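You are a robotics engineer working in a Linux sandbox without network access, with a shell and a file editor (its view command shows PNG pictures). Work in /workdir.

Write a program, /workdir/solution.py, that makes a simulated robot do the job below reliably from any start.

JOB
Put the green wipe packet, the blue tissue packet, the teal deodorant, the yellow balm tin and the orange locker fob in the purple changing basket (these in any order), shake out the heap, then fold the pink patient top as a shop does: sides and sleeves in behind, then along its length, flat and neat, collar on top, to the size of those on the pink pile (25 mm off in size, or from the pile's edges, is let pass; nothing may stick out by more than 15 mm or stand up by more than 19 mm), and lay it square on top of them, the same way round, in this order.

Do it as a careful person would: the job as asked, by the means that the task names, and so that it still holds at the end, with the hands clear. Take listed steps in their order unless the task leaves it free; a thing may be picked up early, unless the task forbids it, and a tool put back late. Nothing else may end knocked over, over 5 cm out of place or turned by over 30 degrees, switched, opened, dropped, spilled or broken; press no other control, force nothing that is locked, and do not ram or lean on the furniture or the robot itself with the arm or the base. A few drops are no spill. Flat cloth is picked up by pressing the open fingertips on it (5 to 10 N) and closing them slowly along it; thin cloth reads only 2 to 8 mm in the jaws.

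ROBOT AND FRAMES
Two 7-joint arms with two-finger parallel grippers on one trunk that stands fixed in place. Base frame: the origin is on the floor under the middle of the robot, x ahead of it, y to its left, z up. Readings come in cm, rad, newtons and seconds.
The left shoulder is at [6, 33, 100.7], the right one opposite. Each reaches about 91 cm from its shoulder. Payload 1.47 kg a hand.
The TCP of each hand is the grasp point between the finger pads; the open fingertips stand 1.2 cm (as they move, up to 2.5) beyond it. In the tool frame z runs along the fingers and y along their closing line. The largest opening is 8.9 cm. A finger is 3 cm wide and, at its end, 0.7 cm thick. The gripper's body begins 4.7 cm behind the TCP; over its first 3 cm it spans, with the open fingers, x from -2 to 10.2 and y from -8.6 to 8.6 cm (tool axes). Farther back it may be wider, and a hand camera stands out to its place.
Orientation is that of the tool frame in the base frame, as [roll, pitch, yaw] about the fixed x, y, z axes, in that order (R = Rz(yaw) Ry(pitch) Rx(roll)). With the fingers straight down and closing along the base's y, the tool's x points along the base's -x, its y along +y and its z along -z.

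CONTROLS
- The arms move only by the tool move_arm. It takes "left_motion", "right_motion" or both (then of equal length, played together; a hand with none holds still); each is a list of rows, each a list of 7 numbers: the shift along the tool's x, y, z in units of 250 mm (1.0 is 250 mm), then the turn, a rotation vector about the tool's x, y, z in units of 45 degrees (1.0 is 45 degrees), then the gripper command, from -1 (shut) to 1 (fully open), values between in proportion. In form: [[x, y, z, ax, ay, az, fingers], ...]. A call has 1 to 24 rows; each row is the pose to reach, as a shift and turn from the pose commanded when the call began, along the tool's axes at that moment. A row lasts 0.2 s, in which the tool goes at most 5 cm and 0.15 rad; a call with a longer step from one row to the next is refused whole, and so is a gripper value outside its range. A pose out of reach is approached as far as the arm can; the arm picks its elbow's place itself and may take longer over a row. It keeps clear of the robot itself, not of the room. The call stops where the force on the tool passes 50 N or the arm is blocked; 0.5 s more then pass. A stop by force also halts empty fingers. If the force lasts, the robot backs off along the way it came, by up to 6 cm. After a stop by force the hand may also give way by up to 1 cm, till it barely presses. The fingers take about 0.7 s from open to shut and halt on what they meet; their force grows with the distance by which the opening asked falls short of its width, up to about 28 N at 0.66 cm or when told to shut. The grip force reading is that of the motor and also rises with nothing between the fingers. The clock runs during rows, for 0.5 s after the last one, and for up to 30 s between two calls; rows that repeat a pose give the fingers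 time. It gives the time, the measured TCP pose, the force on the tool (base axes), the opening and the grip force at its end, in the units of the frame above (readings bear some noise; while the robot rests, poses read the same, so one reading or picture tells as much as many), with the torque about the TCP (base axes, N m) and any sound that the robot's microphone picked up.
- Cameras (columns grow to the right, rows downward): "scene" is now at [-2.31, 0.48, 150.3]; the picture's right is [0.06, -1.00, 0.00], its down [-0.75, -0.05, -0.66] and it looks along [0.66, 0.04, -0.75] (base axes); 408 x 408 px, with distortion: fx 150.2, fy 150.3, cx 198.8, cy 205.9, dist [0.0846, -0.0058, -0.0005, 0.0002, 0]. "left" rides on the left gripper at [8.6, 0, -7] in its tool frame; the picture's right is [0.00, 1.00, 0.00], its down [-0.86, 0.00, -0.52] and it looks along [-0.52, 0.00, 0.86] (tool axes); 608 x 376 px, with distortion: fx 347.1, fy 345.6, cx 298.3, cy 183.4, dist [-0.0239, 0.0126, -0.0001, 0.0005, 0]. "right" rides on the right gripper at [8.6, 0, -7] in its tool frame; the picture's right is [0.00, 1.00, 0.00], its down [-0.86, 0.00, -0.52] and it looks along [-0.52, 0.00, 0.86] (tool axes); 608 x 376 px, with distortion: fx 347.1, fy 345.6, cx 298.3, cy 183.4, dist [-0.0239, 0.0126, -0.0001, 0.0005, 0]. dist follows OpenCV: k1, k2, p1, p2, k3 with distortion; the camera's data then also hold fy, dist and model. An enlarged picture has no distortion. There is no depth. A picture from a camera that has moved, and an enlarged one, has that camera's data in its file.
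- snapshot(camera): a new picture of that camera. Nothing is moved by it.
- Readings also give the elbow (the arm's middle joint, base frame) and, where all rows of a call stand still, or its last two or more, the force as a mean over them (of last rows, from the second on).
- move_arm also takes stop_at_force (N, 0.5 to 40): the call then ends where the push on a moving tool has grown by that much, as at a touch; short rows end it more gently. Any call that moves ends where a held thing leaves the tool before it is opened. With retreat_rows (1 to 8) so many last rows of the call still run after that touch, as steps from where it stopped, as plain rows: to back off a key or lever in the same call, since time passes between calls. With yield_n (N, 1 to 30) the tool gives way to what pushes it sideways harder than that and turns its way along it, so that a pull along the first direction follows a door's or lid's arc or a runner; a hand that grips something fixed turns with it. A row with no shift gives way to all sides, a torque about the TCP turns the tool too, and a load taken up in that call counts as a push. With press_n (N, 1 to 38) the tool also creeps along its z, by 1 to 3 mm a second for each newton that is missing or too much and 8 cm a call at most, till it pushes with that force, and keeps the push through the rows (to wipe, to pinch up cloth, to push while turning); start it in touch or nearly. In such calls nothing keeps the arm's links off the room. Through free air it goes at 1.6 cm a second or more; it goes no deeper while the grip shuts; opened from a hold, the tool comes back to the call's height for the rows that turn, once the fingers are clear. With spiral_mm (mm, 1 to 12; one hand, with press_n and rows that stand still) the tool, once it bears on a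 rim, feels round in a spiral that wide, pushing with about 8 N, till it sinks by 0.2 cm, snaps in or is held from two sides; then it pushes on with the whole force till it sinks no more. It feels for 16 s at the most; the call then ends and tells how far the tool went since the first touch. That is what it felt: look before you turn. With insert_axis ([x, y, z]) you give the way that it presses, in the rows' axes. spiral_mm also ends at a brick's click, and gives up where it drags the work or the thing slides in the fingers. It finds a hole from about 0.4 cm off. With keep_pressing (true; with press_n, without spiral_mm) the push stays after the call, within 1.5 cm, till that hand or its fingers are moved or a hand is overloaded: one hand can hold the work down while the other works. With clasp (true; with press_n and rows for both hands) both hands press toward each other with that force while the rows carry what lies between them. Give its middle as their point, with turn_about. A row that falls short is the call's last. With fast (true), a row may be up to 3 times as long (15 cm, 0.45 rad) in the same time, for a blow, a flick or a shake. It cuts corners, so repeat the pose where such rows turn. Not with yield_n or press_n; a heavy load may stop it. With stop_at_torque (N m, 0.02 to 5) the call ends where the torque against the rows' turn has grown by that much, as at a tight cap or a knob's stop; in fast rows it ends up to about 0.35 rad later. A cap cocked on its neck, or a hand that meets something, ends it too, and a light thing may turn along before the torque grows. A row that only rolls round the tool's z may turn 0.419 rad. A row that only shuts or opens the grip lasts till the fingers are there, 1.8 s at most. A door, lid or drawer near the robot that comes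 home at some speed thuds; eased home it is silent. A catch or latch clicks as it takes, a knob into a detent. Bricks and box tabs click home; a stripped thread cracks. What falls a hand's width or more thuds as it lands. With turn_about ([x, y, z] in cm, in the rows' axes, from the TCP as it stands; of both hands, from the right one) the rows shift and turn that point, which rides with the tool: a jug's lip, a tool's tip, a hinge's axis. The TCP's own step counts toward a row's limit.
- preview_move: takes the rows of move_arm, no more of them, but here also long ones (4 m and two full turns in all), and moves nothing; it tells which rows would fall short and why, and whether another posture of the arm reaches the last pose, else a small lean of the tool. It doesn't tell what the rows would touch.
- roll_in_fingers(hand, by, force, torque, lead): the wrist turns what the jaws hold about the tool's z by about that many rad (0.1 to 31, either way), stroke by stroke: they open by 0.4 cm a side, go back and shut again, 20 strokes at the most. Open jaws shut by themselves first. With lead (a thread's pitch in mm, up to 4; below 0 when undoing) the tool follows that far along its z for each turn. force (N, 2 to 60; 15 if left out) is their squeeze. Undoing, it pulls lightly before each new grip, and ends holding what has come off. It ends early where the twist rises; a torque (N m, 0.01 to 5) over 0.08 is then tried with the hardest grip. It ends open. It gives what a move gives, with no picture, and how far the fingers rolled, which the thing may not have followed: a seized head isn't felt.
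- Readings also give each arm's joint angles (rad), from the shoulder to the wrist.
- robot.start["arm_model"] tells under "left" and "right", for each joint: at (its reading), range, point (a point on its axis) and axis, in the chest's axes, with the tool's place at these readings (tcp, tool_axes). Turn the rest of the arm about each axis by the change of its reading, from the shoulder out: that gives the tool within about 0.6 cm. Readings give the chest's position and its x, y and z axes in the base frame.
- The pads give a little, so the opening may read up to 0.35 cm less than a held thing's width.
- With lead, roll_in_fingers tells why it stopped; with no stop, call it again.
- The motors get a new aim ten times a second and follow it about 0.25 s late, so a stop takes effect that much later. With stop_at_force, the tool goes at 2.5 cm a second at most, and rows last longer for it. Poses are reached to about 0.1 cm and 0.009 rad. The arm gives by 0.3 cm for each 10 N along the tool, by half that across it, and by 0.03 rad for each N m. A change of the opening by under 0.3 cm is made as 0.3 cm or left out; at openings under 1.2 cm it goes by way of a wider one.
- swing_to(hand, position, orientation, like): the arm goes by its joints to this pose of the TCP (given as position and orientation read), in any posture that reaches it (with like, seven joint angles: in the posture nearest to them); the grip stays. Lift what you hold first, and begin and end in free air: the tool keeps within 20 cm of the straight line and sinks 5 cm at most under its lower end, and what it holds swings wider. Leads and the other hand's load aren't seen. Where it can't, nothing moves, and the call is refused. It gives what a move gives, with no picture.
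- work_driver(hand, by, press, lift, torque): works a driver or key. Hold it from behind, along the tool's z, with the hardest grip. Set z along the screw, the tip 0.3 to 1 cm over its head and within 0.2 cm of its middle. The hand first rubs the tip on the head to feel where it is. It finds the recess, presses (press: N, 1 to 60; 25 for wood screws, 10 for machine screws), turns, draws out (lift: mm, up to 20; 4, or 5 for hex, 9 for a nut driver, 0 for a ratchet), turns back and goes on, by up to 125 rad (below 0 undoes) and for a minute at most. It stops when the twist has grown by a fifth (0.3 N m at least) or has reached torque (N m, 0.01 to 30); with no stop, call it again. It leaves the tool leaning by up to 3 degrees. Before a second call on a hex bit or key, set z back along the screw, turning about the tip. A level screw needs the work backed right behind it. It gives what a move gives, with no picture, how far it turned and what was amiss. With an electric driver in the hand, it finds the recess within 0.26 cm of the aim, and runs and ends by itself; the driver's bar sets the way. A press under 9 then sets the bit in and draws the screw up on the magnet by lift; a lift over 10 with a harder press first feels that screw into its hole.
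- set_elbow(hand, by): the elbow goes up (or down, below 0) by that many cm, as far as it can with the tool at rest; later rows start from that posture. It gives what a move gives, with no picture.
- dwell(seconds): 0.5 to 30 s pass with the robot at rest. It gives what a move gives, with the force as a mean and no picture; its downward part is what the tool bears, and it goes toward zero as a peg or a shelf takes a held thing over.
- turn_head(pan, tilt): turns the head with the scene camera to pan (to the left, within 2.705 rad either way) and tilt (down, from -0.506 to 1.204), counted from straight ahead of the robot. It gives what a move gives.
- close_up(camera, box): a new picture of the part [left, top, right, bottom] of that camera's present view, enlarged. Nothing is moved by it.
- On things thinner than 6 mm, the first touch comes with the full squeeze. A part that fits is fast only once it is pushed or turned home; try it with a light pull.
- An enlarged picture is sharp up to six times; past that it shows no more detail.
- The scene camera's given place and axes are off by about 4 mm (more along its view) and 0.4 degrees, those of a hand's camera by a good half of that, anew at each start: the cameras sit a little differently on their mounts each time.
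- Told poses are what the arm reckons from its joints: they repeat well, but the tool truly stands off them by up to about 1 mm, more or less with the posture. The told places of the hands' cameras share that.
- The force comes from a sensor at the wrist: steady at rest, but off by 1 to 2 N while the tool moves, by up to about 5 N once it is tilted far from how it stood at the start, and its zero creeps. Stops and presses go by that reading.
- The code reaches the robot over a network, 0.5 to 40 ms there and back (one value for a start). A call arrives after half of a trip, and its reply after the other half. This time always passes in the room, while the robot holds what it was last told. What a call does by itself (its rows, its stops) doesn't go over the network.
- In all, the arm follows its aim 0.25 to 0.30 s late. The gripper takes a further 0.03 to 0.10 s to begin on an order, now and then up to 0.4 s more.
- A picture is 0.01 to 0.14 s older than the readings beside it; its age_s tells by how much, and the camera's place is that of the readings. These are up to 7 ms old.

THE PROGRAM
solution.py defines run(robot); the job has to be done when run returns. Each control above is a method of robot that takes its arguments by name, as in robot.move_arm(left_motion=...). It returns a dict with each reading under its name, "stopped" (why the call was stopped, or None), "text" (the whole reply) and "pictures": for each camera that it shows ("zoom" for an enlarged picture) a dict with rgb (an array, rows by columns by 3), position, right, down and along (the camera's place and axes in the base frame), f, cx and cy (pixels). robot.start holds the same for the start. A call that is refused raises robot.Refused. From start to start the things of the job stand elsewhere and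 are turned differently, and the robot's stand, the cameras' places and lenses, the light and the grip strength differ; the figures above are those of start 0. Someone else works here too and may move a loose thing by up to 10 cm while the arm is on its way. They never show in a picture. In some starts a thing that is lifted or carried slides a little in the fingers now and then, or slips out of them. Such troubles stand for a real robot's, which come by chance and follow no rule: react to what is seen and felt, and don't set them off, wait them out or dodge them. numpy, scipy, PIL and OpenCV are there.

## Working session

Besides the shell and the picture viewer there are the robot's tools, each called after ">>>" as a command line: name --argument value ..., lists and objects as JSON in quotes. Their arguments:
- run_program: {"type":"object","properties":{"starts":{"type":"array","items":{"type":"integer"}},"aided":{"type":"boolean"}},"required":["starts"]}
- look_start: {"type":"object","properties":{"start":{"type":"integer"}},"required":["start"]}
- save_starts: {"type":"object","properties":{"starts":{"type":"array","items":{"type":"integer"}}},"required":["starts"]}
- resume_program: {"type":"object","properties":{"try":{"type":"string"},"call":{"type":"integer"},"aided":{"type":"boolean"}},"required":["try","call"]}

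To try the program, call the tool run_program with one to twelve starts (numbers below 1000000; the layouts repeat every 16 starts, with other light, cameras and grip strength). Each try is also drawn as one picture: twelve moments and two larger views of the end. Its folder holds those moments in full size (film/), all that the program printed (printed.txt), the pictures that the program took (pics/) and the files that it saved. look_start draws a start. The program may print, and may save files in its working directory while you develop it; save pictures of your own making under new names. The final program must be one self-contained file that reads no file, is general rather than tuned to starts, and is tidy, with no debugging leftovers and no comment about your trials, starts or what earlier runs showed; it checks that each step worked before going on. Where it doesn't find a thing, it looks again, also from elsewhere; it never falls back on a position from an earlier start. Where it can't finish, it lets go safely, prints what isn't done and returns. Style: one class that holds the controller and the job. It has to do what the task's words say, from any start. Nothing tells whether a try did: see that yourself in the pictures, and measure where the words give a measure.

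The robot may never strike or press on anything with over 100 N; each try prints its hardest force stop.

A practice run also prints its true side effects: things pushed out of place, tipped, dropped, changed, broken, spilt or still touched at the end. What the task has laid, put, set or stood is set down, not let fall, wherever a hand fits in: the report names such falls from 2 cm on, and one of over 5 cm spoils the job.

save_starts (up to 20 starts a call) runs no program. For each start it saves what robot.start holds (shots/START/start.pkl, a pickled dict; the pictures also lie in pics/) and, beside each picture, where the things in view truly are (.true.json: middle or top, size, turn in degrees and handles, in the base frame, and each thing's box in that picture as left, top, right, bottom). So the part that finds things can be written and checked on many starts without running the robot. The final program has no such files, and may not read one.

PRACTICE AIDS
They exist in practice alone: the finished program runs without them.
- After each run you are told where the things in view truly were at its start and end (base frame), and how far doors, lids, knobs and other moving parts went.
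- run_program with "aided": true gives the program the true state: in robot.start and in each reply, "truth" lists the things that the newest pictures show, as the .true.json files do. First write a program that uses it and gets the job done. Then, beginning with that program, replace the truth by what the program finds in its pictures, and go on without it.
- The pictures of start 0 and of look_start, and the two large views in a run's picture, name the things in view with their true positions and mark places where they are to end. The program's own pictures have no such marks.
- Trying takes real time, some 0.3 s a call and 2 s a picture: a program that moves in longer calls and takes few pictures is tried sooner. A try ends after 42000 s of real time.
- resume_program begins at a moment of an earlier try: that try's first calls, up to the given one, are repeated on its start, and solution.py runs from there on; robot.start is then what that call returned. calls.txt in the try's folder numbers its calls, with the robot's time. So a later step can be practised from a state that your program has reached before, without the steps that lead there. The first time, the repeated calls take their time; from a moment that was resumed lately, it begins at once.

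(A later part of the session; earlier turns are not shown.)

```bash
cd /workdir; cat src/p1*; cat src/p2*
```

```text
    # ---- Seeing

    @staticmethod
    def project(picture, points):
        offset = np.asarray(points, float) - picture["position"]
        depth = np.maximum(offset @ picture["along"], 1e-3)
        x, y = np.clip(offset @ picture["right"] / depth, -3, 3), np.clip(offset @ picture["down"] / depth, -3, 3)
        k1, k2, p1, p2, k3 = picture["dist"]
        r2 = np.minimum(x * x + y * y, 5)
        scale = 1 + k1 * r2 + k2 * r2 ** 2 + k3 * r2 ** 3
        x, y = x * scale + 2 * p1 * x * y + p2 * (r2 + 2 * x * x), y * scale + p1 * (r2 + 2 * y * y) + 2 * p2 * x * y
        return np.stack([picture["f"] * x + picture["cx"], picture["fy"] * y + picture["cy"]], -1)

    @staticmethod
    def shadow(picture, points, height):
        """Where the lines of sight through the points meet the given height."""
        offset = np.asarray(points, float) - picture["position"]
        return (picture["position"] + offset * (height - picture["position"][2]) / np.minimum(offset[..., 2:], -1e-3))[..., :2]

    def develop(self, raw, camera):
        picture = {key: np.array(raw[key], float) for key in ("position", "right", "down", "along", "f", "cx", "cy")}
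        picture.update(camera=camera, fy=raw.get("fy") or raw["f"], dist=np.zeros(5) if raw.get("dist") is None else raw["dist"])
        if camera == "scene":
            for axis in ("right", "down", "along"):
                picture[axis] = self.head_error @ picture[axis]
        level = np.log(cv2.GaussianBlur(np.asarray(raw["rgb"], np.float32), (0, 0), 0.8) + 4)
        picture["tint"] = np.dstack([level[..., 0] - level[..., 1], level[..., 2] - level[..., 1], level[..., 1]])
        if camera not in self.table_tint:
            self.table_tint[camera] = 0
            tint = self.sample(picture, self.level_grid((50, 125), (-40, 65), TABLE, 1.0)).reshape(-1, 3)
            tint = tint[tint[:, 2] > 4.2]
            greenest = np.median(tint[tint[:, 0] < np.percentile(tint[:, 0], 35)], 0)
            self.table_tint[camera] = np.median(tint[abs(tint - greenest)[:, :2].max(1) < 0.08], 0)
        return picture

    def snapshot(self, camera):
        return self.develop(self.robot.snapshot(camera=camera)["pictures"][camera], camera)

    def zoom(self, points):
        """An enlarged picture from the head that takes in the points."""
        pixels = self.project(self.scene, np.reshape(points, (-1, 3)))
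        size = self.scene["tint"].shape[0]
        half = min(np.ptp(pixels, axis=0).max() / 2 + 2, size / 2)
        middle = np.clip((pixels.min(0) + pixels.max(0)) / 2, half, size - half)
        box = [int(value) for value in (*middle - half, *middle + half)]
        return self.develop(self.robot.close_up(camera="scene", box=box)["pictures"]["zoom"], "scene")

    def sample(self, picture, points):
        """Redness, blueness and brightness at the points, each counted from the table's own."""
        pixels = self.project(picture, points).astype(np.float32)
        tint = cv2.remap(picture["tint"], pixels, None, cv2.INTER_LINEAR, borderValue=(np.nan,) * 3)
        return tint - self.table_tint[picture["camera"]]

    def shows(self, picture, grid, colour):
        """Where the picture shows the colour at the grid's points."""
        tint = self.sample(picture, grid)
        mask = tint[..., 2] > -1.9
        for channel, (low, high) in enumerate(COLOURS[colour]):
            mask &= (tint[..., channel] > low) & (tint[..., channel] < high)
        return cv2.morphologyEx(mask.astype(np.uint8), cv2.MORPH_OPEN, np.ones((3, 3), np.uint8)) > 0

    @staticmethod
    def level_grid(xs, ys, height, pitch):
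        x, y = np.meshgrid(np.arange(*xs, pitch), np.arange(*ys, pitch), indexing="ij")
        return np.dstack([x, y, np.full_like(x, height)])

    @staticmethod
    def patches(mask, least=1, bridge=1):
        """The connected parts of a mask, the largest first; gaps of up to bridge cells don't part them."""
        grown = cv2.dilate(mask.astype(np.uint8), np.ones((bridge, bridge), np.uint8))
        labels = cv2.connectedComponents(grown)[1] * mask
        areas = np.bincount(labels.ravel())[1:]
        return [labels == label + 1 for label in np.argsort(-areas)[:6] if areas[label] >= least]

    @staticmethod
    def turned(angle):
        return np.array([[np.cos(angle), -np.sin(angle)], [np.sin(angle), np.cos(angle)]])

    @staticmethod
    def rim(length, width, height, rounding=0.0):
        """Points round a level rectangle with rounded corners; without a length, round a circle."""
        length, rounding = (length, rounding) if length else (width, width / 2)
        angles = (np.arange(24) + 0.5) * np.pi / 12
        ways = np.c_[np.cos(angles), np.sin(angles)]
        return np.c_[np.sign(ways) * [length / 2 - rounding, width / 2 - rounding] + ways * rounding, np.full(24, height)]

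    def fit_solid(self, picture, spots, solid):
        """The place, turn and misfit of a solid whose outline, cast on the table, goes round the spots."""
        angles = np.arange(72) * np.pi / 36
        ways = np.array([np.cos(angles), np.sin(angles)])
        hull = cv2.convexHull(spots[:, :2].astype(np.float32))[:, 0]
        seen = (hull @ ways).max(0)

        def misfit(pose):
            points = np.c_[solid[:, :2] @ self.turned(pose[2]).T + pose[:2], solid[:, 2]]
            return (self.shadow(picture, points, TABLE) @ ways).max(0) - seen

        fits = [least_squares(misfit, [*hull.mean(0), angle], loss="soft_l1", f_scale=0.15, max_nfev=25) for angle in (-0.7, 0.02, 0.7, 1.5)]
        best = min(fits, key=lambda fit: fit.cost)
        return best.x[:2], (best.x[2] + np.pi / 2) % np.pi - np.pi / 2, np.abs(best.fun).mean()

    def find(self, picture, colour, solids, region, pitch):
        """The best match in the region for one of the solids: (place, turn, misfit, which solid), or None."""
        grid = self.level_grid(*region, TABLE, pitch)
        least = min(np.prod(np.ptp(solid[:, :2], axis=0)) for solid in solids) / 6 / pitch ** 2
        fits = [(*self.fit_solid(picture, grid[patch], solid), which)
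                for patch in self.patches(self.shows(picture, grid, colour), least, bridge=7)[:3]
                for which, solid in enumerate(solids)]
        return min(fits, key=lambda fit: fit[2] * (1 + fit[3]), default=None)

    def find_basket(self, picture):
        solid = np.vstack([self.rim(14.8, 19.7, TABLE + 5, 1.0), self.rim(13.2, 18.2, TABLE, 1.0)])
        return self.find(picture, "purple", [solid], ((44, 105), (20, 92)), 0.2)

    def find_pile(self, picture):
        solid = np.vstack([self.rim(LENGTH - 3.2, WIDTH, height, 0.8) - (1.4, 0, 0) for height in (PILE_TOP - 0.4, TRAY + 1)]
                          + [(LENGTH / 2 - 0.3, side * 7.5, PILE_TOP - 0.4) for side in (-1, 1)])
        return self.find(picture, "pink", [solid], ((44, 112), (-62, 12)), 0.2)

    def find_item(self, picture, name):
        solids = [np.vstack([self.rim(length, width, TRAY + height, 0.2) for height in (foot, top)])
                  for length, width, foot, top, _ in ITEMS[name][1]]
        if "deodorant" in name:  # upright, its cap hides the half that is turned away
            solids[0] = solids[0][solids[0][:, 0] > 0]
        return self.find(picture, name.split()[0], solids, ((45, 100), (-20, 80)), 0.15)

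    def within(self, spots, thing, length, width):
        """Which spots lie in a rectangle of that size round the thing."""
        local = abs((spots - thing[0]) @ self.turned(thing[1]))
        return (local[..., 0] < length / 2) & (local[..., 1] < width / 2)

    def on_pile(self, points):
        """Points given from the middle of the pile along its length and width, in the base frame."""
        points = np.array(points, float)
        points[..., :2] = points[..., :2] @ self.turned(self.pile[1]).T + self.pile[0]
        return points

    def cloth(self, picture, grid):
        """Where the picture shows the top at the grid's points, leaving out what lines up with the pile."""
        mask = self.shows(picture, grid, "pink")
        for height in (TRAY + 0.5, PILE_TOP):
            mask &= ~self.within(self.shadow(picture, grid, height), self.pile, LENGTH + 4, WIDTH + 4)
        found = self.patches(mask, 200)
        if not found:
            raise RuntimeError("the top is not where it should be")
        return found[0]

    def spread(self, xs, ys, picture=None, pitch=0.25):
        """The spots in that part of the table which the top covers, as the picture or else the head shows them."""
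        grid = self.level_grid(xs, ys, TABLE + 0.6, pitch)
        return grid[self.cloth(picture or self.zoom(grid[::10, ::10]), grid)][:, :2]

    @staticmethod
    def edge(spots, origin, way):
        """Where a line from the origin along the way leaves the cloth."""
        offset = spots - origin
        reach = (offset @ way)[abs(offset @ [-way[1], way[0]]) < 1.0]
        if len(reach) < 50:
            raise RuntimeError("the top's edge is not where it should be")
        return origin + way * np.percentile(reach, 99.5)

    def find_neck(self, spots, guess, heading):
        """The middle of the neck's edge, the top's turn and the misfit, from the outline of the collar."""
        offsets, best = np.arange(-100, 101) * 0.3, (None, None, np.inf)
        for angle in np.radians(heading + np.arange(-24, 25, 2)):
            along, across = ((spots - guess) @ self.turned(angle)).T
            outline = np.full(len(offsets), -50.0)
            np.maximum.at(outline, np.clip(np.round(across / 0.3).astype(int) + 100, 0, 200), along)
            for middle in offsets[abs(offsets) < 13]:
                near = abs(offsets - middle) < 11
                for size in (1.0, 0.92, 0.84):
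                    rest = outline[near] - np.interp(abs(offsets[near] - middle) / size, *COLLAR)
                    misfit = np.minimum(abs(rest - np.median(rest)), 1.5).mean() / size
                    if misfit < best[2]:
                        best = guess + self.turned(angle) @ (np.median(rest), middle), angle, misfit
        return best

    def neckline(self, picture, neck, height):
        """How plainly the seam of the front's deep neckline shows below the neck, from 0 to 1."""
        local = self.level_grid((-13, 0), (-8, 8.1), height, 0.2)
        grid = np.dstack([local[..., :2] @ self.turned(neck[1]).T + neck[0], local[..., 2]])
        inside = cv2.erode(self.shows(picture, grid, "pink").astype(np.float32), np.ones((3, 3)))
        light = np.nan_to_num(self.sample(picture, grid)[..., 2]) * inside
        near, wide = (cv2.GaussianBlur(light, (0, 0), blur) / (cv2.GaussianBlur(inside, (0, 0), blur) + 1e-3) for blur in (1, 4))
        dark = (np.clip((wide - near) / 0.04, -1, 1) * inside)[15:44, 15:66]
        darkest = dark[:, 0]
        for column in range(1, 51):  # the darkest line that first falls and then rises
            steps = np.pad(darkest, 1, constant_values=-99) - 0.15
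            darkest = dark[:, column] + np.max([darkest, steps[2:] if column < 29 else darkest, steps[:-2] if column > 21 else darkest], 0)
        return darkest.max() / 51

    def look_down(self, hand, spot, height, jaws=WIDE):
        """A picture from the hand's camera, held nearly straight over the spot."""
        way = np.radians(self.bearing(hand, spot))
        self.go(self.at(hand, (spot[0] - 5 * np.cos(way), spot[1] - 5 * np.sin(way), height), jaws, least=27))
        return self.snapshot(hand)

    def locate(self, hand, finder, guesses, height, misfit, jaws=WIDE):
        """Looks down on one guess after another, and again on a poor match, until the finder is sure or nearly so."""
        matches = []
        for guess in guesses:
            for _ in range(2):
                found = finder(self.look_down(hand, guess, height, jaws))
                print('locate', guess, found)  #D
                if found is None:
                    break
                if found[2] < misfit:
                    return found
                guess = found[0]
                matches.append(found)
        return min((found for found in matches if found[2] < 1.6 * misfit), key=lambda found: found[2], default=None)

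    def survey(self):
        """Finds the pile and the basket with the hands' cameras, and trues the head's camera up on them."""
        self.head_error = np.eye(3)
        seen = [self.find_pile(self.zoom(self.level_grid((46, 101), (-52, 4), TABLE, 9))),
                self.find_basket(self.zoom(self.level_grid((46, 86), (34, 80), TABLE, 13)))]
        self.pile = self.locate("right", self.find_pile, [(seen[0] or [(72, -25)])[0], (72, -15), (72, -35)], 120, 0.9)
        self.go(self.parked("right"))
        self.basket = self.locate("left", self.find_basket, [(seen[1] or [(64, 55)])[0], (64, 45), (64, 65)], 100, 0.6)
        if self.pile is None or self.basket is None:
            raise LookupError("the pile or the basket is not to be seen")
        if all(seen):
            sights = [[np.append(found[0], TABLE + 3) - self.scene["position"] for found in pair]
                      for pair in ((self.pile, self.basket), seen)]
            error = Rotation.align_vectors(*sights)[0]
            print('head', seen, np.degrees(error.as_rotvec()).round(2).tolist())  #D
            if error.magnitude() < 0.03:
                self.head_error = error.as_matrix()

    # ---- The toiletries

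    def pick(self, name, found):
        """Takes the item, looking again on the way down; gives its width and its height in the hand, or None."""
        for above in (11.5, 5.0):
            spot, angle, _, which = found
            length, width, _, _, height = ITEMS[name][1][which]
            turn = self.tool(np.degrees(angle) if length else 0, 8)
            self.go({"left": ((*spot, TRAY + height + above), turn, WIDE if above > 6 else width + 1.7)})
            again = self.find_item(self.snapshot("left"), name)
            print('pick', name, found, again)  #D
            if again is None or np.linalg.norm(again[0] - spot) > (2.5 if above > 6 else 1.0):
                self.go(self.shifted((13 - above) * UP, "left"))
                return None
            if above > 6:
                found = again
        down = self.go({"left": ((*spot, TRAY + height), turn)}, stop_at_force=8)
        if down:
            self.grip(left=width - 0.45)
        if down and abs(self.opening("left") - width) < 0.41:
            return width, height
        self.grip(left=width + 1.7)
        self.go(self.shifted(12 * UP, "left"))
        return None

    def basket_has_moved(self):
        """Whether the left hand's camera shows basket where the table should be, or table where the basket should."""
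        (x, y), picture = self.basket[0], self.snapshot("left")
        grid = self.level_grid((x - 16, x + 16), (y - 18, y + 18), TABLE + 5, 0.25)
        table = (abs(self.sample(picture, grid)) < (0.07, 0.07, 0.7)).all(2) & self.within(grid[..., :2], self.basket, 13, 18)
        purple = self.shows(picture, grid, "purple") & ~self.within(grid[..., :2], self.basket, 18, 23)
        print('basket check', table.sum() / 16, purple.sum() / 16)  #D
        return np.sum(table | purple) * 0.25 ** 2 > 8

    def find_basket_again(self, jaws):
        self.basket = self.locate("left", self.find_basket, [self.basket[0], (64, 45), (64, 65)], 100, 0.6, jaws) or self.basket

    def set_down(self, name, width, height):
        """Carries the held item over the basket and lowers it to the floor of its slot; tells if it got there."""
        def over_slot(lift):
            slot = self.basket[0] + self.turned(self.basket[1]) @ ITEMS[name][0]
            return {"left": ((*slot, TRAY + height + lift), self.tool(np.degrees(self.basket[1]), 8))}

        self.go(self.shifted(8 * UP, "left"), over_slot(8))
        if self.basket_has_moved():
            self.find_basket_again(self.jaws["left"])
            self.go(over_slot(8))
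        if self.opening("left") > width - 0.41:
            self.go(over_slot(5))
            self.go(over_slot(-0.6), stop_at_force=3)
        held = self.opening("left") > width - 0.41
        self.grip(left=width + 0.9)
        self.go({"left": ((*self.place("left")[:2], 89), None)})
        return held

    def stow(self, name):
        for _ in range(6):
            found = self.locate("left", lambda picture: self.find_item(picture, name),
                                [(65, 24), (58, 42), (58, 2), (74, 22), (70, 50), (66, 66)], 101, 0.7)
            if found is None or self.within(found[0], self.basket, 13, 18):
                return
            held = self.pick(name, found)
            if held and self.set_down(name, *held):
                return

    def missing_items(self):
        """The items that don't show in the basket, seen from up to three places."""
        self.find_basket_again(WIDE)
        (x, y), missing = self.basket[0], list(ITEMS)
        grid = self.level_grid((x - 13, x + 13), (y - 13, y + 13), TABLE + 5, 0.15)
        inside = self.within(grid[..., :2], self.basket, 14, 19)
        for offset in (-9, 0, -14):
            picture = self.look_down("left", (x, y + offset), 100)
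            print('in basket', [np.sum(self.shows(picture, grid, name.split()[0]) & inside) * 0.0225 for name in ITEMS])  #D
            missing = [name for name in missing if np.sum(self.shows(picture, grid, name.split()[0]) & inside) * 0.15 ** 2 < 0.8]
            if not missing:
                break
        return missing

    def fill_basket(self):
        """Puts the items in the basket; gives those that are not in it."""
        missing = list(ITEMS)
        for _ in range(3):
            for name in missing:
                self.stow(name)
            missing = self.missing_items()
            if not missing:
                break
        return missing
```

```bash
cd /workdir; cat src/p3.py
```

```text
    # ---- Handling cloth

    def tip(self, hand):
        point, turn = self.aim[hand]
        return point + FINGER * turn[:, 2]

    def middle(self):
        return (self.tip("left") + self.tip("right")) / 2

    def span(self):
        return np.linalg.norm(self.tip("left") - self.tip("right"))

    def holds(self, hand):
        return self.jaws[hand] == 0 and self.opening(hand) > 0.08

    def check(self, *hands):
        if not all(map(self.holds, hands)):
            raise RuntimeError("the top is not in the fingers")

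    def tray_edge(self, x):
        """How far to the left the pile's tray comes, that far ahead."""
        middle, angle = self.pile[:2]
        return middle[1] + 15.5 / np.cos(angle) + (x - middle[0]) * np.tan(angle)

    def pinch(self, gape=6.0, **grips):
        """Presses open fingertips on the cloth and closes them along it; a grip is (point under it, orientation)."""
        poses = {}
        for hand, (point, turn) in grips.items():
            poses[hand] = point + 0.9 * UP - 2.3 * turn[:, 2] + 1.5 * np.clip(4 * turn[2, 0], -1, 1) * turn[:, 0], turn
        if self.go({hand: (point - 3 * axes[:, 2] + 4 * UP, axes, gape) for hand, (point, axes) in poses.items()}, poses):
            down = -sum(turn[2] for _, turn in poses.values())
            self.play({hand: [(*pose, jaws) for jaws in (gape, *np.linspace(gape, 1.5, 7), 0)] for hand, pose in poses.items()},
                      press_n=7, insert_axis=(down / np.linalg.norm(down)).tolist())
            self.go(self.shifted(1.5 * UP, *poses))
        print('pinch', {hand: (grips[hand][0].round(1).tolist(), self.opening(hand)) for hand in grips})  #D

    def letting_go(self, *hands, jaws=4.0, back=7.0):
        """Legs that open the fingers and draw them back."""
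        return ({hand: (self.place(hand), None, jaws) for hand in hands},
                {hand: (self.place(hand) - back * self.aim[hand][1][:, 2] + 2 * UP, None) for hand in hands})

    def aside(self, *hands):
        """A leg that takes empty hands out of the head's view, ready to come back."""
        return {hand: self.at(hand, (52, self.tray_edge(70) + 22 + 40 * SIDE[hand], 104), 6.0, least=10)[hand] for hand in hands}

    def pinch_tips(self, inset, **tips):
        """Pinches the parts of the cloth that stick out farthest; a tip is (the way it points, about where, how near)."""
        for attempt in range(3):
            ys = [near[1] for _, near, _ in tips.values()]
            spots = self.spread((50.5, 96), (min(ys) - 24, max(ys) + 24))
            spots = spots[~self.within(spots, self.pile, LENGTH + 10, WIDTH + 9) & ~self.within(spots, self.basket, 22, 27)]
            points = {}
            for hand, (way, near, within) in tips.items():
                own = spots[np.linalg.norm(spots - SHOULDER[hand][:2], axis=1) < 84]
                if len(own) < 100:
                    raise RuntimeError("the top lies out of reach")
                reach = own @ self.way(way)[:2] - 3 * np.maximum(np.linalg.norm(own - near, axis=1) - within, 0)
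                end = own[np.argmin(np.linalg.norm(own - own[reach > reach.max() - 0.6].mean(0), axis=1))]
                points[hand] = np.append(own[np.linalg.norm(own - end, axis=1) < inset + 2 * attempt].mean(0), TABLE)
                print('tip', hand, near, end)  #D
            lean = max(self.lean(hand, point + 3 * UP, 10, 61) for hand, point in points.items())
            self.pinch(**{hand: (point, self.tool(self.bearing(hand, point), lean)) for hand, point in points.items()})
            tips = {hand: tip for hand, tip in tips.items() if not self.holds(hand)}
            if not tips:
                return
            self.go(*self.letting_go(*tips), self.aside(*tips))
            self.straighten(*tips, beyond=0.4)
        raise RuntimeError("the top could not be pinched")

    def shake(self, *hands, rest=7):
        lifts = [-7, 0] * 3 + [0] * rest
        self.play({hand: [(self.place(hand) + lift * UP, self.aim[hand][1], 0.0) for lift in lifts] for hand in hands}, fast=True)
        self.check(*hands)

    def hanging(self, *hands):
        """The top's outline as it hangs, from right to left: each y and how far it hangs below the fingertips there."""
        tips = np.array([self.tip(hand) for hand in hands])
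        x, _, z = tips.mean(0)
        y, drop = np.meshgrid(np.arange(tips[:, 1].min() - 20, tips[:, 1].max() + 20, 0.5), np.arange(0, z - TABLE + 4, 0.5), indexing="ij")
        grid = np.dstack([np.full_like(y, x), y, z - drop])
        depths = (self.cloth(self.zoom(grid[::10, ::10]), grid) * drop).max(1)
        print('outline', hands, round(self.span(), 1), depths[2::6].round().astype(int))  #D
        return y[:, 0], depths

    def apart(self, span, x, y, z, least=30):
        """A leg that holds the hands side by side."""
        return {hand: self.at(hand, (x, y + side * span / 2, z), least=least)[hand] for hand, side in SIDE.items()}

    def part(self, by):
        """Moves the hands, which stand side by side, that much farther apart."""
        self.go({hand: (self.place(hand) + (0, side * by / 2, 0), None) for hand, side in SIDE.items()})
        self.check(*SIDE)

    def stretch(self, most, step, pull):
        """Parts the hands until the cloth between them is taut, with about that pull."""
        slack = self.force("right")[1] - self.force("left")[1]
        while self.span() < most:
            self.part(step)
            felt = (self.force("right")[1] - self.force("left")[1] - slack) / 2
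            print('stretch', round(self.span(), 1), round(felt, 1))  #D
            if felt > 1.1:
                if abs(pull - felt) > 0.5:
                    self.part(np.clip((pull - felt) / 1.3, -0.8 * step, 1.0))
                return

    # ---- Shaking the heap out

    def hang(self, hand):
        """Lifts the top by one hand, the other letting go, shakes it and gives its length."""
        other, side = OTHER[hand], SIDE[hand]
        y = 12 if hand == "right" else self.tray_edge(70) + 15
        if self.holds(other):
            self.go({**self.at(hand, (70, y + 8 * side, 118), least=30), **self.at(other, (74, y - 22 * side, 108), least=30)})
            self.grip(**{other: WIDE})
        else:
            self.go(self.at(hand, (70, y, 110), least=30))
        self.go({**self.at(hand, (63, y, 149)), **self.parked(other)})
        self.straighten(other)
        self.shake(hand)
        return self.hanging(hand)[1].max()

    def hand_over(self, hand, length):
        """Trails the lowest tip on the table and pinches it with the other hand."""
        heading = 37 if hand == "left" else -45
        start = np.array([66.5, self.place(hand)[1], min(TABLE + length + 2, 149)])
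        self.go(self.at(hand, start, limit=63), self.at(hand, start + 21 * self.way(heading) - 18 * UP, limit=63), step=3.5)
        self.check(hand)
        self.pinch_tips(4, **{OTHER[hand]: (heading + 180, (start + 3 * self.way(heading))[:2], 14)})

    def take_heap(self):
        """Gets some part of the top into one hand, unless one holds it already; tells which."""
        hand = max(SIDE, key=self.holds)
        free = [OTHER[hand]] if self.holds(hand) else list(SIDE)
        self.go(*self.letting_go(*free), self.parked(*free))
        self.straighten(*free, beyond=0.3)
        if self.holds(hand):
            return hand
        try:
            middle = self.spread((48, 112), (-50, 75), pitch=0.4).mean(0)
        except RuntimeError:
            middle = self.pile[0]
        if self.within(middle, self.pile, LENGTH + 16, WIDTH + 16):
            return self.take_from_pile()
        hand = "left" if middle[1] > self.pile[0][1] + 20 else "right"
        self.pinch_tips(4, **{hand: (180 - 37 * SIDE[hand], middle, 18)})
        return hand

    def take_from_pile(self):
        """Pinches what lies loose on the pile and draws it off over the table."""
        for offset in ((-12, 8), (0, 0), (-12, -8), (10, 0)):
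            point = self.on_pile((*offset, PILE_TOP))
            self.pinch(right=(point, self.outward("right", point + 3 * UP, 10, 61)))
            if self.holds("right"):
                self.go(self.shifted(30 * UP, "right"))
                return "right"
            self.go(*self.letting_go("right"))
        raise RuntimeError("the top is nowhere within reach")

    def hold_up(self, span):
        """Holds the top up taut between the hands, shakes it and gives its outline."""
        y = self.tray_edge(60) + 26
        self.go(self.apart(min(span, max(self.span(), 30)), 70, y, 112), self.apart(span, 62, y, 142, least=60))
        self.stretch(82, 2.8, 0.8)
        self.shake(*SIDE)
        return self.hanging(*SIDE)

    def take_sleeve(self, ys, depths):
        """Moves the hand beside which a sleeve hangs to the tip of that sleeve; tells which hand that was, if any."""
        offsets, span = ys - self.middle()[1], self.span()
        steps = (depths[:-8] - depths[8:]) * np.sign(offsets[4:-4])  # the sleeve makes a step in the outline
        print('notch', span, steps.max())  #D
        if span < 53 or steps.max() < 11:
            return None
        side = np.sign(offsets[steps.argmax() + 4])
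        mover, keeper = ("left", "right") if side > 0 else ("right", "left")
        best = np.argmax((depths + 0.8 * side * offsets) * (depths > 15))
        goal = np.array([70, self.tray_edge(70) + 24 + 0.35 * offsets[best]])
        beyond = max(span / 2 - side * offsets[best], 0)
        tilt = min(3 * (depths.max() - depths[best]), 32)  # keeps the rest of the top up while the sleeve comes down
        y, z, gap = goal[1] + side * beyond, TABLE + depths[best] + 3, span - tilt / 3 - 4
        low, inward = max(z - 17, 89), y - 0.55 * side * beyond
        paths = {mover: ((66, y, z), (84, y, low), (87, inward, 82)),
                 keeper: ((66 + tilt / 3, y - side * gap, z + tilt), (84, y - side * gap, low + tilt / 2),
                          (84, inward - side * (span - 16), 90))}
        self.go(*[{hand: self.at(hand, path[leg], least=30)[hand] for hand, path in paths.items()} for leg in range(3)], step=3.5)
        self.go(*self.letting_go(mover), self.aside(mover))
        self.check(keeper)
        self.straighten(mover)
        self.pinch_tips(4, **{mover: (180 - 25 * side, goal, 11)})
        return mover

    def flip(self, ys, depths):
        """Lays the hanging top down and takes it by the two corners of its lower end; gives a safe span."""
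        y, z = self.tray_edge(70) + 27, TABLE + depths.max() + 3
        span, above = self.place("left")[1] - self.place("right")[1], y + self.middle()[1] - ys[depths > depths.max() - 9].mean()
        self.go(self.apart(span - 1.5, 66, above, z), self.apart(span - 4, 84, above, z - 17), self.apart(44, 85, y, 86), step=3.5)
        self.go(*self.letting_go(*SIDE, jaws=6.0), self.apart(64, 62, y, 106, least=10))
        self.straighten(*SIDE, beyond=0.3)
        self.pinch_tips(5.5, **{hand: (180 - 45 * side, np.array([69, y + 20 * side]), 13) for hand, side in SIDE.items()})
        return self.span() - 3

    def hangs_open(self, depths, length, evenness):
        """Whether the top hangs at its full width and at least that length, with a lower edge that even."""
        width, low = np.sum(depths > depths.max() - 25) / 2, np.sum(depths > depths.max() - 9) / 2
        print('hold -', round(self.span(), 1), round(low / width, 2), width, depths.max())  #D
        return abs(width - BODY - 0.5) < 6.5 and depths.max() > length and low > evenness * width

    def take_hem(self):
        """Passes the top between the hands by its lowest tips: a diagonal, both sleeves, then both corners of the hem.

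        Gives how far it then hangs below the fingers.
        """
        hand, loose = self.take_heap(), False
        while self.reply["time"] < PATIENCE:
            length = self.hang(hand)
            self.hand_over(hand, length)
            hand, span = OTHER[hand], min(length - 12, 56)
            for moves in range(4 if loose and length > 58 else 0):
                outline = self.hold_up(span)
                if self.hangs_open(outline[1], 40, 0.9) and self.span() > 53:
                    _, depths = self.hold_up(self.flip(*outline))
                    if self.hangs_open(depths, 50, 0.62) and 32 < self.span() < 48:
                        return depths.max()
                    break
                mover = moves < 3 and self.take_sleeve(*outline)
                if not mover:
                    break
                hand, span = mover, 44
            loose = True
        raise RuntimeError("the hem's corners were not found")

    def lay_out(self, length):
        """Throws the top, which hangs that long, out flat on the table, neck ahead, and draws its hem to the near edge."""
        span, y = self.place("left")[1] - self.place("right")[1] - 0.5, self.tray_edge(60) + 25
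        for lift in np.clip(length - np.array([55, 52, 50]), 0, 8):  # the collar must swing clear of the table
            legs = [self.apart(span, x, y, z + lift, np.interp(z, (86, 112), (10, 62)) + 2 * lift) for x, z in FLING]
            self.go(legs[0], rest=2)
            self.straighten(*SIDE, beyond=0.5)
            self.go(*legs[1:], step=14.8)
            self.go(self.apart(span, 53, self.pile[0][1] + 15.8 + span / 2, 82, least=20), step=3)
            self.check(*SIDE)
            spots = self.spread((54, 128), (y - 39, y + 35), pitch=0.4)
            neck = np.percentile(spots[abs(spots[:, 1] - np.median(spots[:, 1])) < 12, 0], 99.5)
            print('laid out', neck, len(spots) * 0.16, [np.sum(abs(spots[:, 0] - x) < 2) * 0.04 for x in range(60, 112, 8)])  #D
            if neck > 105.5:
                return
        raise RuntimeError("the top does not lie flat")
```

```bash
cd /workdir; cat src/p4.py; cat src/p5.py; cat dev/build.py; cat dev/x4.py dev/views.py; wc -l dev/dbg.py; cat dev/dbg.py
```

```text
    # ---- Folding

    def look_at_cloth(self, hand, spot, height=102):
        """A picture from above the spot, and the spots round it that the top covers."""
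        picture = self.look_down(hand, spot, height)
        return picture, self.spread((spot[0] - 22, spot[0] + 22), (spot[1] - 30, spot[1] + 30), picture, 0.2)

    def look_at_neck(self, spot, guess, heading, height=102):
        """The neck near the guess, whether the front is up, and the spots that the top covers."""
        picture, spots = self.look_at_cloth("left", spot, height)
        neck = self.find_neck(spots, guess, heading)
        front = self.neckline(picture, neck, TABLE + 0.5)
        print('neck', neck, 'front', front)  #D
        if neck[2] > 0.28 and front < 0.7:
            raise RuntimeError("the collar is not where it should be")
        return neck, front > 0.55, spots

    def pinch_folds(self, heading, gape=6.0, **grips):
        """Pinches up front and back in ridges along the heading; a grip is (point, lean, shift for another try)."""
        for attempt, thickness in enumerate((0.3, 0.3, 0.1)):
            self.pinch(gape, **{hand: (np.add(point, attempt * np.append(shift, 0)), self.tool(heading, lean))
                                for hand, (point, lean, shift) in grips.items()})
            grips = {hand: grip for hand, grip in grips.items() if not self.holds(hand) or self.opening(hand) < thickness}
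            if not grips:
                return
            self.go(*self.letting_go(*grips, jaws=gape, back=3))
        raise RuntimeError("the top could not be pinched")

    def holding(self, hand, point, heading, least=10.0):
        """The pose that has the fingertips at the point and the fold between them along the heading."""
        turn = self.outward(hand, point - FINGER * self.outward(hand, point, least)[:, 2], least, 63, ridge=heading)
        return point - FINGER * turn[:, 2], turn

    def line(self, x, y, z, heading, least=0.0):
        """A leg that brings the middle of the fold between the hands there, the fold along the heading."""
        return {hand: self.holding(hand, (x, y, z) + along * self.way(heading), heading, least) for hand, along in self.fold.items()}

    def note_fold(self, front):
        self.fold = {front: self.span() / 2, OTHER[front]: -self.span() / 2}

    def shoulder(self, neck):
        """Where the fold of the side to the right of the neck is taken."""
        return np.append(neck[0] + self.turned(neck[1]) @ (-4.9, -STRIP / 2), TABLE)

    def take_side(self):
        """Takes the fold of the right side at the hem and the shoulder; tells if the top lies face up."""
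        y = self.tip("right")[1] - 1 + (BODY - STRIP) / 2
        self.go(*self.letting_go("right"), self.shifted((0, -4, -2), "left"))
        hem = self.edge(self.look_at_cloth("right", (58, y + 3), 96)[1], np.array([60, y]), -AHEAD)
        self.pinch_folds(0, right=((max(hem[0] + 3, 51), y, TABLE), 0, 1.5 * AHEAD))
        shift = np.array([28 - self.place("right")[0], 9, 0])
        self.go(self.shifted(4 * UP, "right"),
                {"right": (self.place("right") + shift + 6 * UP, None), "left": (self.place("left") + shift, self.tool(20, -25))}, step=3)
        self.check("right")
        self.go(*self.letting_go("left"), self.at("left", (46, 40, 104), least=10))
        self.straighten("left")
        guess = np.array([81, self.tip("right")[1] + STRIP / 2 - 3])
        neck, face_up, _ = self.look_at_neck(guess - (2, 0), guess, 0)
        shoulder = self.shoulder(neck)
        self.pinch_folds(0, left=(shoulder, self.lean("left", shoulder + 3 * UP, 15, 61) + 3, -1.5 * AHEAD))
        return face_up

    def turn_side(self, y):
        """Lifts the top by the fold of its side and turns that to lie from right to left, the shoulder left."""
        self.note_fold("left")
        start, legs = self.middle(), []
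        for heading, z in ((0, 90), (15, 106), (35, 118), (60, 123), (90, 124)):
            part = heading / 90
            legs.append(self.line(start[0] + (72 - start[0]) * part ** 2, start[1] + (y - start[1]) * part, z, heading, 30 * part))
        self.go(*legs)
        self.hang_side()

    def hang_side(self):
        self.check(*SIDE)
        self.stretch(63, 1.6, 2.3)
        self.note_fold("left")
        self.shake(*SIDE)
        self.hanging(*SIDE)

    def lying(self, xs, y, over):
        """A leg that holds the side's fold that far over the table at the shoulder, and over the pile at the hem."""
        return {hand: self.holding(hand, np.array([x, y + self.fold[hand], floor + over]), 90)
                for hand, x, floor in zip(SIDE, xs, (TABLE, PILE_TOP))}

    def turn_over(self):
        """Lays the top down toward the robot, which turns it face up, and takes the fold of its other side."""
        y = self.tray_edge(74) - 10 + self.fold["left"]
        self.go(self.line(84, y, 122, 90), self.line(85, y, 112, 90), self.lying((50.5, 48.5), y, 1.7), step=3.5)
        self.part(-1.5)
        guess, hem = self.tip("left")[:2] + (13, 5), self.tip("right")[:2] + (STRIP - 2, 1.5)
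        self.go(*self.letting_go(*SIDE, back=12), self.aside(*SIDE))
        self.straighten(*SIDE, beyond=0.3)
        neck = self.look_at_neck(guess + (4, -4), guess, 90, 105)[0]
        self.pinch_folds(90, left=(self.shoulder(neck), 0, -1.5 * LEFT), right=((*hem, PILE_TOP), 0, 2 * LEFT))
        self.note_fold("left")
        self.go(self.line(72, y + 2, 92, 90), self.line(72, y + 4, 124, 90))
        self.hang_side()

    def fold_sides(self):
        """Lays the hanging top down so that both sides and sleeves end under it; gives where its length is to be folded."""
        crease = max(self.tray_edge(56), self.tray_edge(76)) + 8.5
        y = crease + LENGTH - 5.5 - self.fold["left"]
        self.go(self.line(76, y, 124, 90), self.line(74, y, TABLE + 45, 90), self.line(43, y, TABLE + 26, 90, 10),
                self.line(55, y, TABLE + 24, 90, 10), self.lying((74, 74), y, 2.5), step=3.5)
        for _ in range(3):  # drawing the upper fold away rolls the lower one after it by half as much
            self.check(*SIDE)
            spots = self.spread((46, 72), (crease - 4, crease + 32))
            lacks = []
            for station in (crease + 26, crease + 1):
                far = np.interp(station, *np.array([self.tip("right"), self.tip("left")]).T[1::-1]) + 1.8
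                lacks.append(STRIP - far + self.edge(spots, np.array([70, station]), -AHEAD)[0])
            print('lacks', lacks)  #D
            pulls = {"left": lacks[0] - 0.6, "right": 1.5 * lacks[1] - 0.5 * lacks[0] - 1.0}
            if max(pulls.values()) < 0.6:
                break
            self.go({hand: self.holding(hand, self.tip(hand) + (min(max(1.8 * pull, 0), 82 - self.tip(hand)[0]), 0, 0), 90)
                     for hand, pull in pulls.items()}, step=2)
        self.go({hand: (self.place(hand) - (0, 0.8 * side, 0.8), None) for hand, side in SIDE.items()})
        self.go(*self.letting_go(*SIDE, jaws=3.0, back=10), self.aside(*SIDE))
        return crease

    def find_crease(self, about):
        """Checks the folded strip; gives the middle, heading and length of the crease that folds it to the pile's size."""
        self.straighten(*SIDE, beyond=0.3)
        _, face_up, spots = self.look_at_neck((68, about + 17), np.array([68, about + LENGTH - 2]), 90, 110)
        y = np.percentile(spots[:, 1], 99.8) - LENGTH + 0.9
        stations = np.arange(2, 31, 4)
        near, far = np.array([[self.edge(spots, np.array([68, y + along]), way)[0] for along in stations] for way in (-AHEAD, AHEAD)])
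        slope, x = np.polyfit(stations, (near + far) / 2, 1)
        print('strip', y, near, far, far - near, slope, face_up)  #D
        if not face_up or abs(far - near - STRIP - 0.8).max() > 2.2:
            raise RuntimeError("the sides are not folded in neatly")
        return np.array([x, y, TABLE]), -np.degrees(np.arctan(slope)), np.mean((far - near)[:2])

    def take_crease(self, middle, heading, length):
        """Pinches the crease through both of the strip's flaps and peels it off the table."""
        (x, y, _), reach = middle, (length / 2 - 6.3) * self.way(heading)
        self.go(self.at("left", (48, y + 16, 96), least=20))
        lean = self.lean("right", middle + reach + 3 * UP, 12, 62.5)
        self.slant = {"left": max(lean + 18, 36), "right": lean}  # the left hand ducks under the right arm
        self.pinch_folds(heading, 7.5, left=(middle - reach, self.slant["left"], AHEAD), right=(middle + reach, lean, -AHEAD))
        self.note_fold("right")
        self.fold = {hand: along + 0.25 * np.sign(along) for hand, along in self.fold.items()}
        self.go(self.crease_at(x, y + 4, TABLE + 7, heading), self.crease_at(x - 2, y + 14, TABLE + 22, -10),
                self.crease_at(x - 5, y + 17, TABLE + 38, -35), step=3)
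        self.check(*SIDE)
        self.zoom([(x, y - 10, 120), (x, y + 45, TABLE)])  #D

    def crease_at(self, x, y, z, heading, least=0):
        """A leg that brings the crease's middle there. The hands only pitch about the crease, as far as their reach asks."""
        leg = {}
        for hand, along in self.fold.items():
            for pitch in range(least, 76):
                turn = Rotation.from_euler("ZX", [heading, pitch], degrees=True).as_matrix() @ self.tool(0, self.slant[hand])
                point = (x, y, z) + along * self.way(heading) - FINGER * turn[:, 2]
                leg[hand] = point, turn
                if self.wrist_distance(hand, point, turn) < 63.3:
                    break
        return leg

    def over_pile(self, ahead, height):
        """A leg that holds the crease square to the pile, that far past its near edge and that high over it."""
        return self.crease_at(*self.on_pile((ahead - LENGTH / 2, -0.6, PILE_TOP + height)), np.degrees(self.pile[1]) - 90, 20)

    def collar_is_home(self):
        """Whether the head sees the neck of the top lying as far ahead as it should on the pile."""
        picture = self.zoom(self.on_pile([(-22, -20, TABLE), (26, 20, TABLE), (-22, 20, TABLE), (26, -20, TABLE)]))
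        neck = 10 + 0.1 * self.shows(picture, self.on_pile(self.level_grid((10, 26), (-3, 3), PILE_TOP, 0.1)), "pink").sum(0).mean()
        print('landed', neck)  #D
        return neck > 16.2

    def lay_on_pile(self):
        """Swings the hanging top out past the pile's far edge, and draws it back until its crease meets the near one."""
        spare = 1.2 * (REACH + 0.5 - np.linalg.norm(self.over_pile(*max(SWING))["left"][0] - SHOULDER["left"]))
        for farther in np.minimum((0, 2.5, 4), spare):
            self.go(self.over_pile(SWING[0][0] + farther, SWING[0][1]), rest=3, step=3.5)
            self.straighten(*SIDE, beyond=0.3)
            self.go(*[self.over_pile(ahead + farther, height) for ahead, height in SWING[1:]], step=14.8)
            self.zoom([(*self.pile[0] - 26, TABLE), (*self.pile[0] + 26, TABLE)])  #D
            self.go(self.over_pile(7, 9), self.over_pile(3.3, 2.3), step=2.5)
            self.check(*SIDE)
            if self.collar_is_home():
                break
        self.go(*self.letting_go(*SIDE, jaws=3.0, back=4))
        self.go(self.shifted(16 * UP, *SIDE), self.aside(*SIDE))
        self.straighten(*SIDE, beyond=0.3)

    def pat(self):
        """Pats the folds along both sides and the crease flat."""
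        def touch(spot, height):
            tip = self.on_pile((*spot, PILE_TOP + height))
            turn = self.tool(np.degrees(self.pile[1]), self.lean("right", self.on_pile((*spot, PILE_TOP + 8)), 0, 62.5))
            return {"right": (tip - FINGER * turn[:, 2], turn, 2.0)}

        sides = [[(along, side * np.interp(along, (-16, -7), (12, 12.6))) for along in (6, 1.5, -3, -7.5, -12, -16)] for side in (1, -1)]
        spots = sides[0] + sides[1] + [(-16.2, across) for across in (-6, 0, 6)]
        self.go(*[touch(spot, height) for spot in spots for height in (5.3, 2, 0.6, 0.6, 5.3)])

    def lies_square(self):
        """Whether the top lies face up on the pile and within its edges."""
        picture = self.look_down("right", self.pile[0], 120)
        local = self.level_grid((-30, 30), (-26, 26), PILE_TOP + 1, 0.2)
        parts = self.patches(self.shows(picture, self.on_pile(local), "pink"))
        front = self.neckline(picture, (self.on_pile((16.5, 0)), self.pile[1]), PILE_TOP + 1)
        print('stack', local[parts[0]].min(0), local[parts[0]].max(0), front)  #D
        return front > 0.55 and (abs(local[parts[0]]).max(0)[:2] < (LENGTH / 2 + 3.2, WIDTH / 2 + 3.2)).all()

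    def fold_top(self):
        self.lay_out(self.take_hem())
        face_up = self.take_side()
        self.turn_side(self.tray_edge(70) + 14)
        if not face_up:
            self.turn_over()
        self.take_crease(*self.find_crease(self.fold_sides()))
        self.lay_on_pile()
        self.pat()
        if not self.lies_square():
            raise RuntimeError("the top does not lie square on the pile")

    # ---- The job

    def stack_top(self):
        """Folds the top onto the pile, starting over after a mishap; tells if that worked."""
        for _ in range(10):
            try:
                self.fold_top()
                return True
            except (RuntimeError, self.robot.Refused) as trouble:
                print(f"Mishap: {trouble}.")
                if self.reply["time"] > PATIENCE:
                    break
        return False

    def clear_hands(self):
        """Lays down what the hands still hold and takes them away."""
        holding = [hand for hand in SIDE if self.holds(hand)]
        if holding:
            legs = self.apart(min(self.span(), 30), 72, self.tray_edge(70) + 25, TABLE + 7)
            self.go({hand: legs[hand] for hand in holding}, step=3.5)
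            self.go(*self.letting_go(*holding))
        self.go(self.parked(*SIDE))

    def work(self):
        missing, stacked = list(ITEMS), False
        try:
            self.get_ready()
            self.survey()
            missing = self.fill_basket()
            self.go(self.parked("left"))
            self.survey()
            stacked = self.stack_top()
        except (LookupError, self.robot.Refused) as trouble:
            print(f"Stopped: {trouble}.")
        self.clear_hands()
        for name in missing:
            print(f"Not done: the {name} is not in the basket.")
        if not stacked:
            print("Not done: the top is not folded on the pile.")


def run(robot):
    Job(robot).work()
#!/usr/bin/env python3
# usage: build.py [--final] [extra dev files...]   joins src/p*.py into solution.py
import sys, glob, re, py_compile
args = sys.argv[1:]; final = '--final' in args; args = [a for a in args if a != '--final']
parts = [open(f).read() for f in sorted(glob.glob('/workdir/src/p*.py'))]
text = ''.join(parts).replace('#CONSTANTS\n', open('/workdir/src/constants.txt').read())
if final: text = ''.join(l for l in text.splitlines(True) if not l.rstrip().endswith('#D'))
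for a in args: text += '\n' + open('/workdir/dev/' + a).read()
open('/workdir/solution.py', 'w').write(text); py_compile.compile('/workdir/solution.py', doraise=True); print(len(text.splitlines()), 'lines')
def run(robot):
    global PATIENCE
    PATIENCE = 860
    robot = Spy(robot); j = Job(robot)
    for name in ('take_heap', 'hang', 'hand_over', 'hold_up', 'take_sleeve', 'flip', 'lay_out', 'take_side', 'turn_side', 'turn_over', 'fold_sides', 'find_crease', 'take_crease', 'lay_on_pile', 'pat', 'lies_square'):
        def wrap(f, name=name):
            def g(*a):
                print('==', name, 'after call', robot.n, 't', robot.t, 'STATE', repr(dict(pile=(j.pile[0].tolist(), float(j.pile[1])), basket=(j.basket[0].tolist(), float(j.basket[1])), jaws=j.jaws, fold={h: float(v) for h, v in j.fold.items()}, slant={h: float(v) for h, v in j.slant.items()}, head=Rotation.from_matrix(j.head_error).as_rotvec().tolist())))
                r = f(*a)
                if name == 'lies_square': views(j)
                return r
            return g
        setattr(j, name, wrap(getattr(j, name)))
    j.work()
def views(j):
    print('== views'); j.zoom([(*j.pile[0] - 26, TABLE), (*j.pile[0] + 26, TABLE)])
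    for dy in (-6, 6):
        j.go({'right': ((j.pile[0][0] - 15, j.pile[0][1] + dy, 116), j.tool(0, 36), WIDE)}); j.snapshot('right')
def spot(j, u, v, h, jaws=2.0):
    c, a = j.pile[:2]
    return {'right': ((*(c + j.turned(a) @ (u - 18, v)), PILE_TOP + 2.45 + h), j.tool(np.degrees(a), 0), jaws)}
def pats(j):
    print('== pats'); j.go(spot(j, 10, -12.6, 5.5))
    for group in ([(10, -12.6), (5.5, -12.3), (1.5, -12)], [(1.2, -6), (1.2, 0), (1.2, 6)], [(10, 12.6), (5.5, 12.3), (1.5, 12)]):
        j.go(*[spot(j, u, v, h) for u, v in group for h in (5.2, 2, 0.55, 0.55, 5.2)])
def brush(j):
    print('== brush')
    for side in (-1, 1):
        j.go(spot(j, 8, 6 * side, 6, 0), *[leg for u, w in ((8, 8), (3, 1.5)) for leg in (spot(j, u, 7 * side, 5, 0), spot(j, u, 8 * side, 2, 0), spot(j, w, 15.5 * side, 1.8, 0), spot(j, w, 15.5 * side, 6, 0))], step=3)
def hard(j):
    print('== hard')
    for side in (-1, 1):
        j.go(spot(j, 1.5, 12 * side, 6), spot(j, 1.5, 12 * side, 1.0)); j.go(spot(j, 1.5, 12 * side, 1.0), rest=7, press_n=25); j.go(spot(j, 1.5, 12 * side, 6))
26 dev/dbg.py

import time
_log = open('log.txt', 'w')
def print(*a):
    _log.write(' '.join(map(str, a))+'\n'); _log.flush()
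np.set_printoptions(precision=1, suppress=True, linewidth=250)
class Spy:
    def __init__(s, robot):
        s._r = robot; s.start = robot.start; s.Refused = robot.Refused; s.n = 0; s.truth = {}; s.t0 = time.time(); s.t = 0
    def __getattr__(s, name):
        f = getattr(s._r, name)
        def call(**kw):
            r = f(**kw); s.n += 1; msg = ''
            for t in r.get('truth') or []:
                if t['name'] != 'folded pink top' or t['centre'][2] > 76.5: s.truth[t['name']] = t
                if t['name'] == 'pink patient top': msg += ' TRUTH '+str({k: v for k, v in t.items() if k in ('own_corners', 'neck', 'top_z', 'lies_open', 'corners')})
            if 'time' in r:
                rows = max(len(kw.get(h+'_motion', [])) for h in ('left', 'right'))
                msg += f" t {r['time']} late {r['time']-s.t-rows*0.2-0.5:.1f}"; s.t = r['time']
                for h in ('left', 'right'):
                    if h+'_motion' in kw or kw.get('hand') == h:
                        msg += f" | {h[0]} {np.array(r[h+'_position'])} F {np.array(r[h+'_contact_force'])} o {r[h+'_opening']} j {np.array(r[h+'_joint angles'])}"
                msg += ' '+' '.join(l for l in r['text'].split('\n') if not l.startswith(('time', 'left_', 'right_', 'chest', 'head', 'left joints', 'right joints')))[:260]
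            print(f'#{s.n} {time.time()-s.t0:.0f}s {name}{msg}')
            return r
        return call
```

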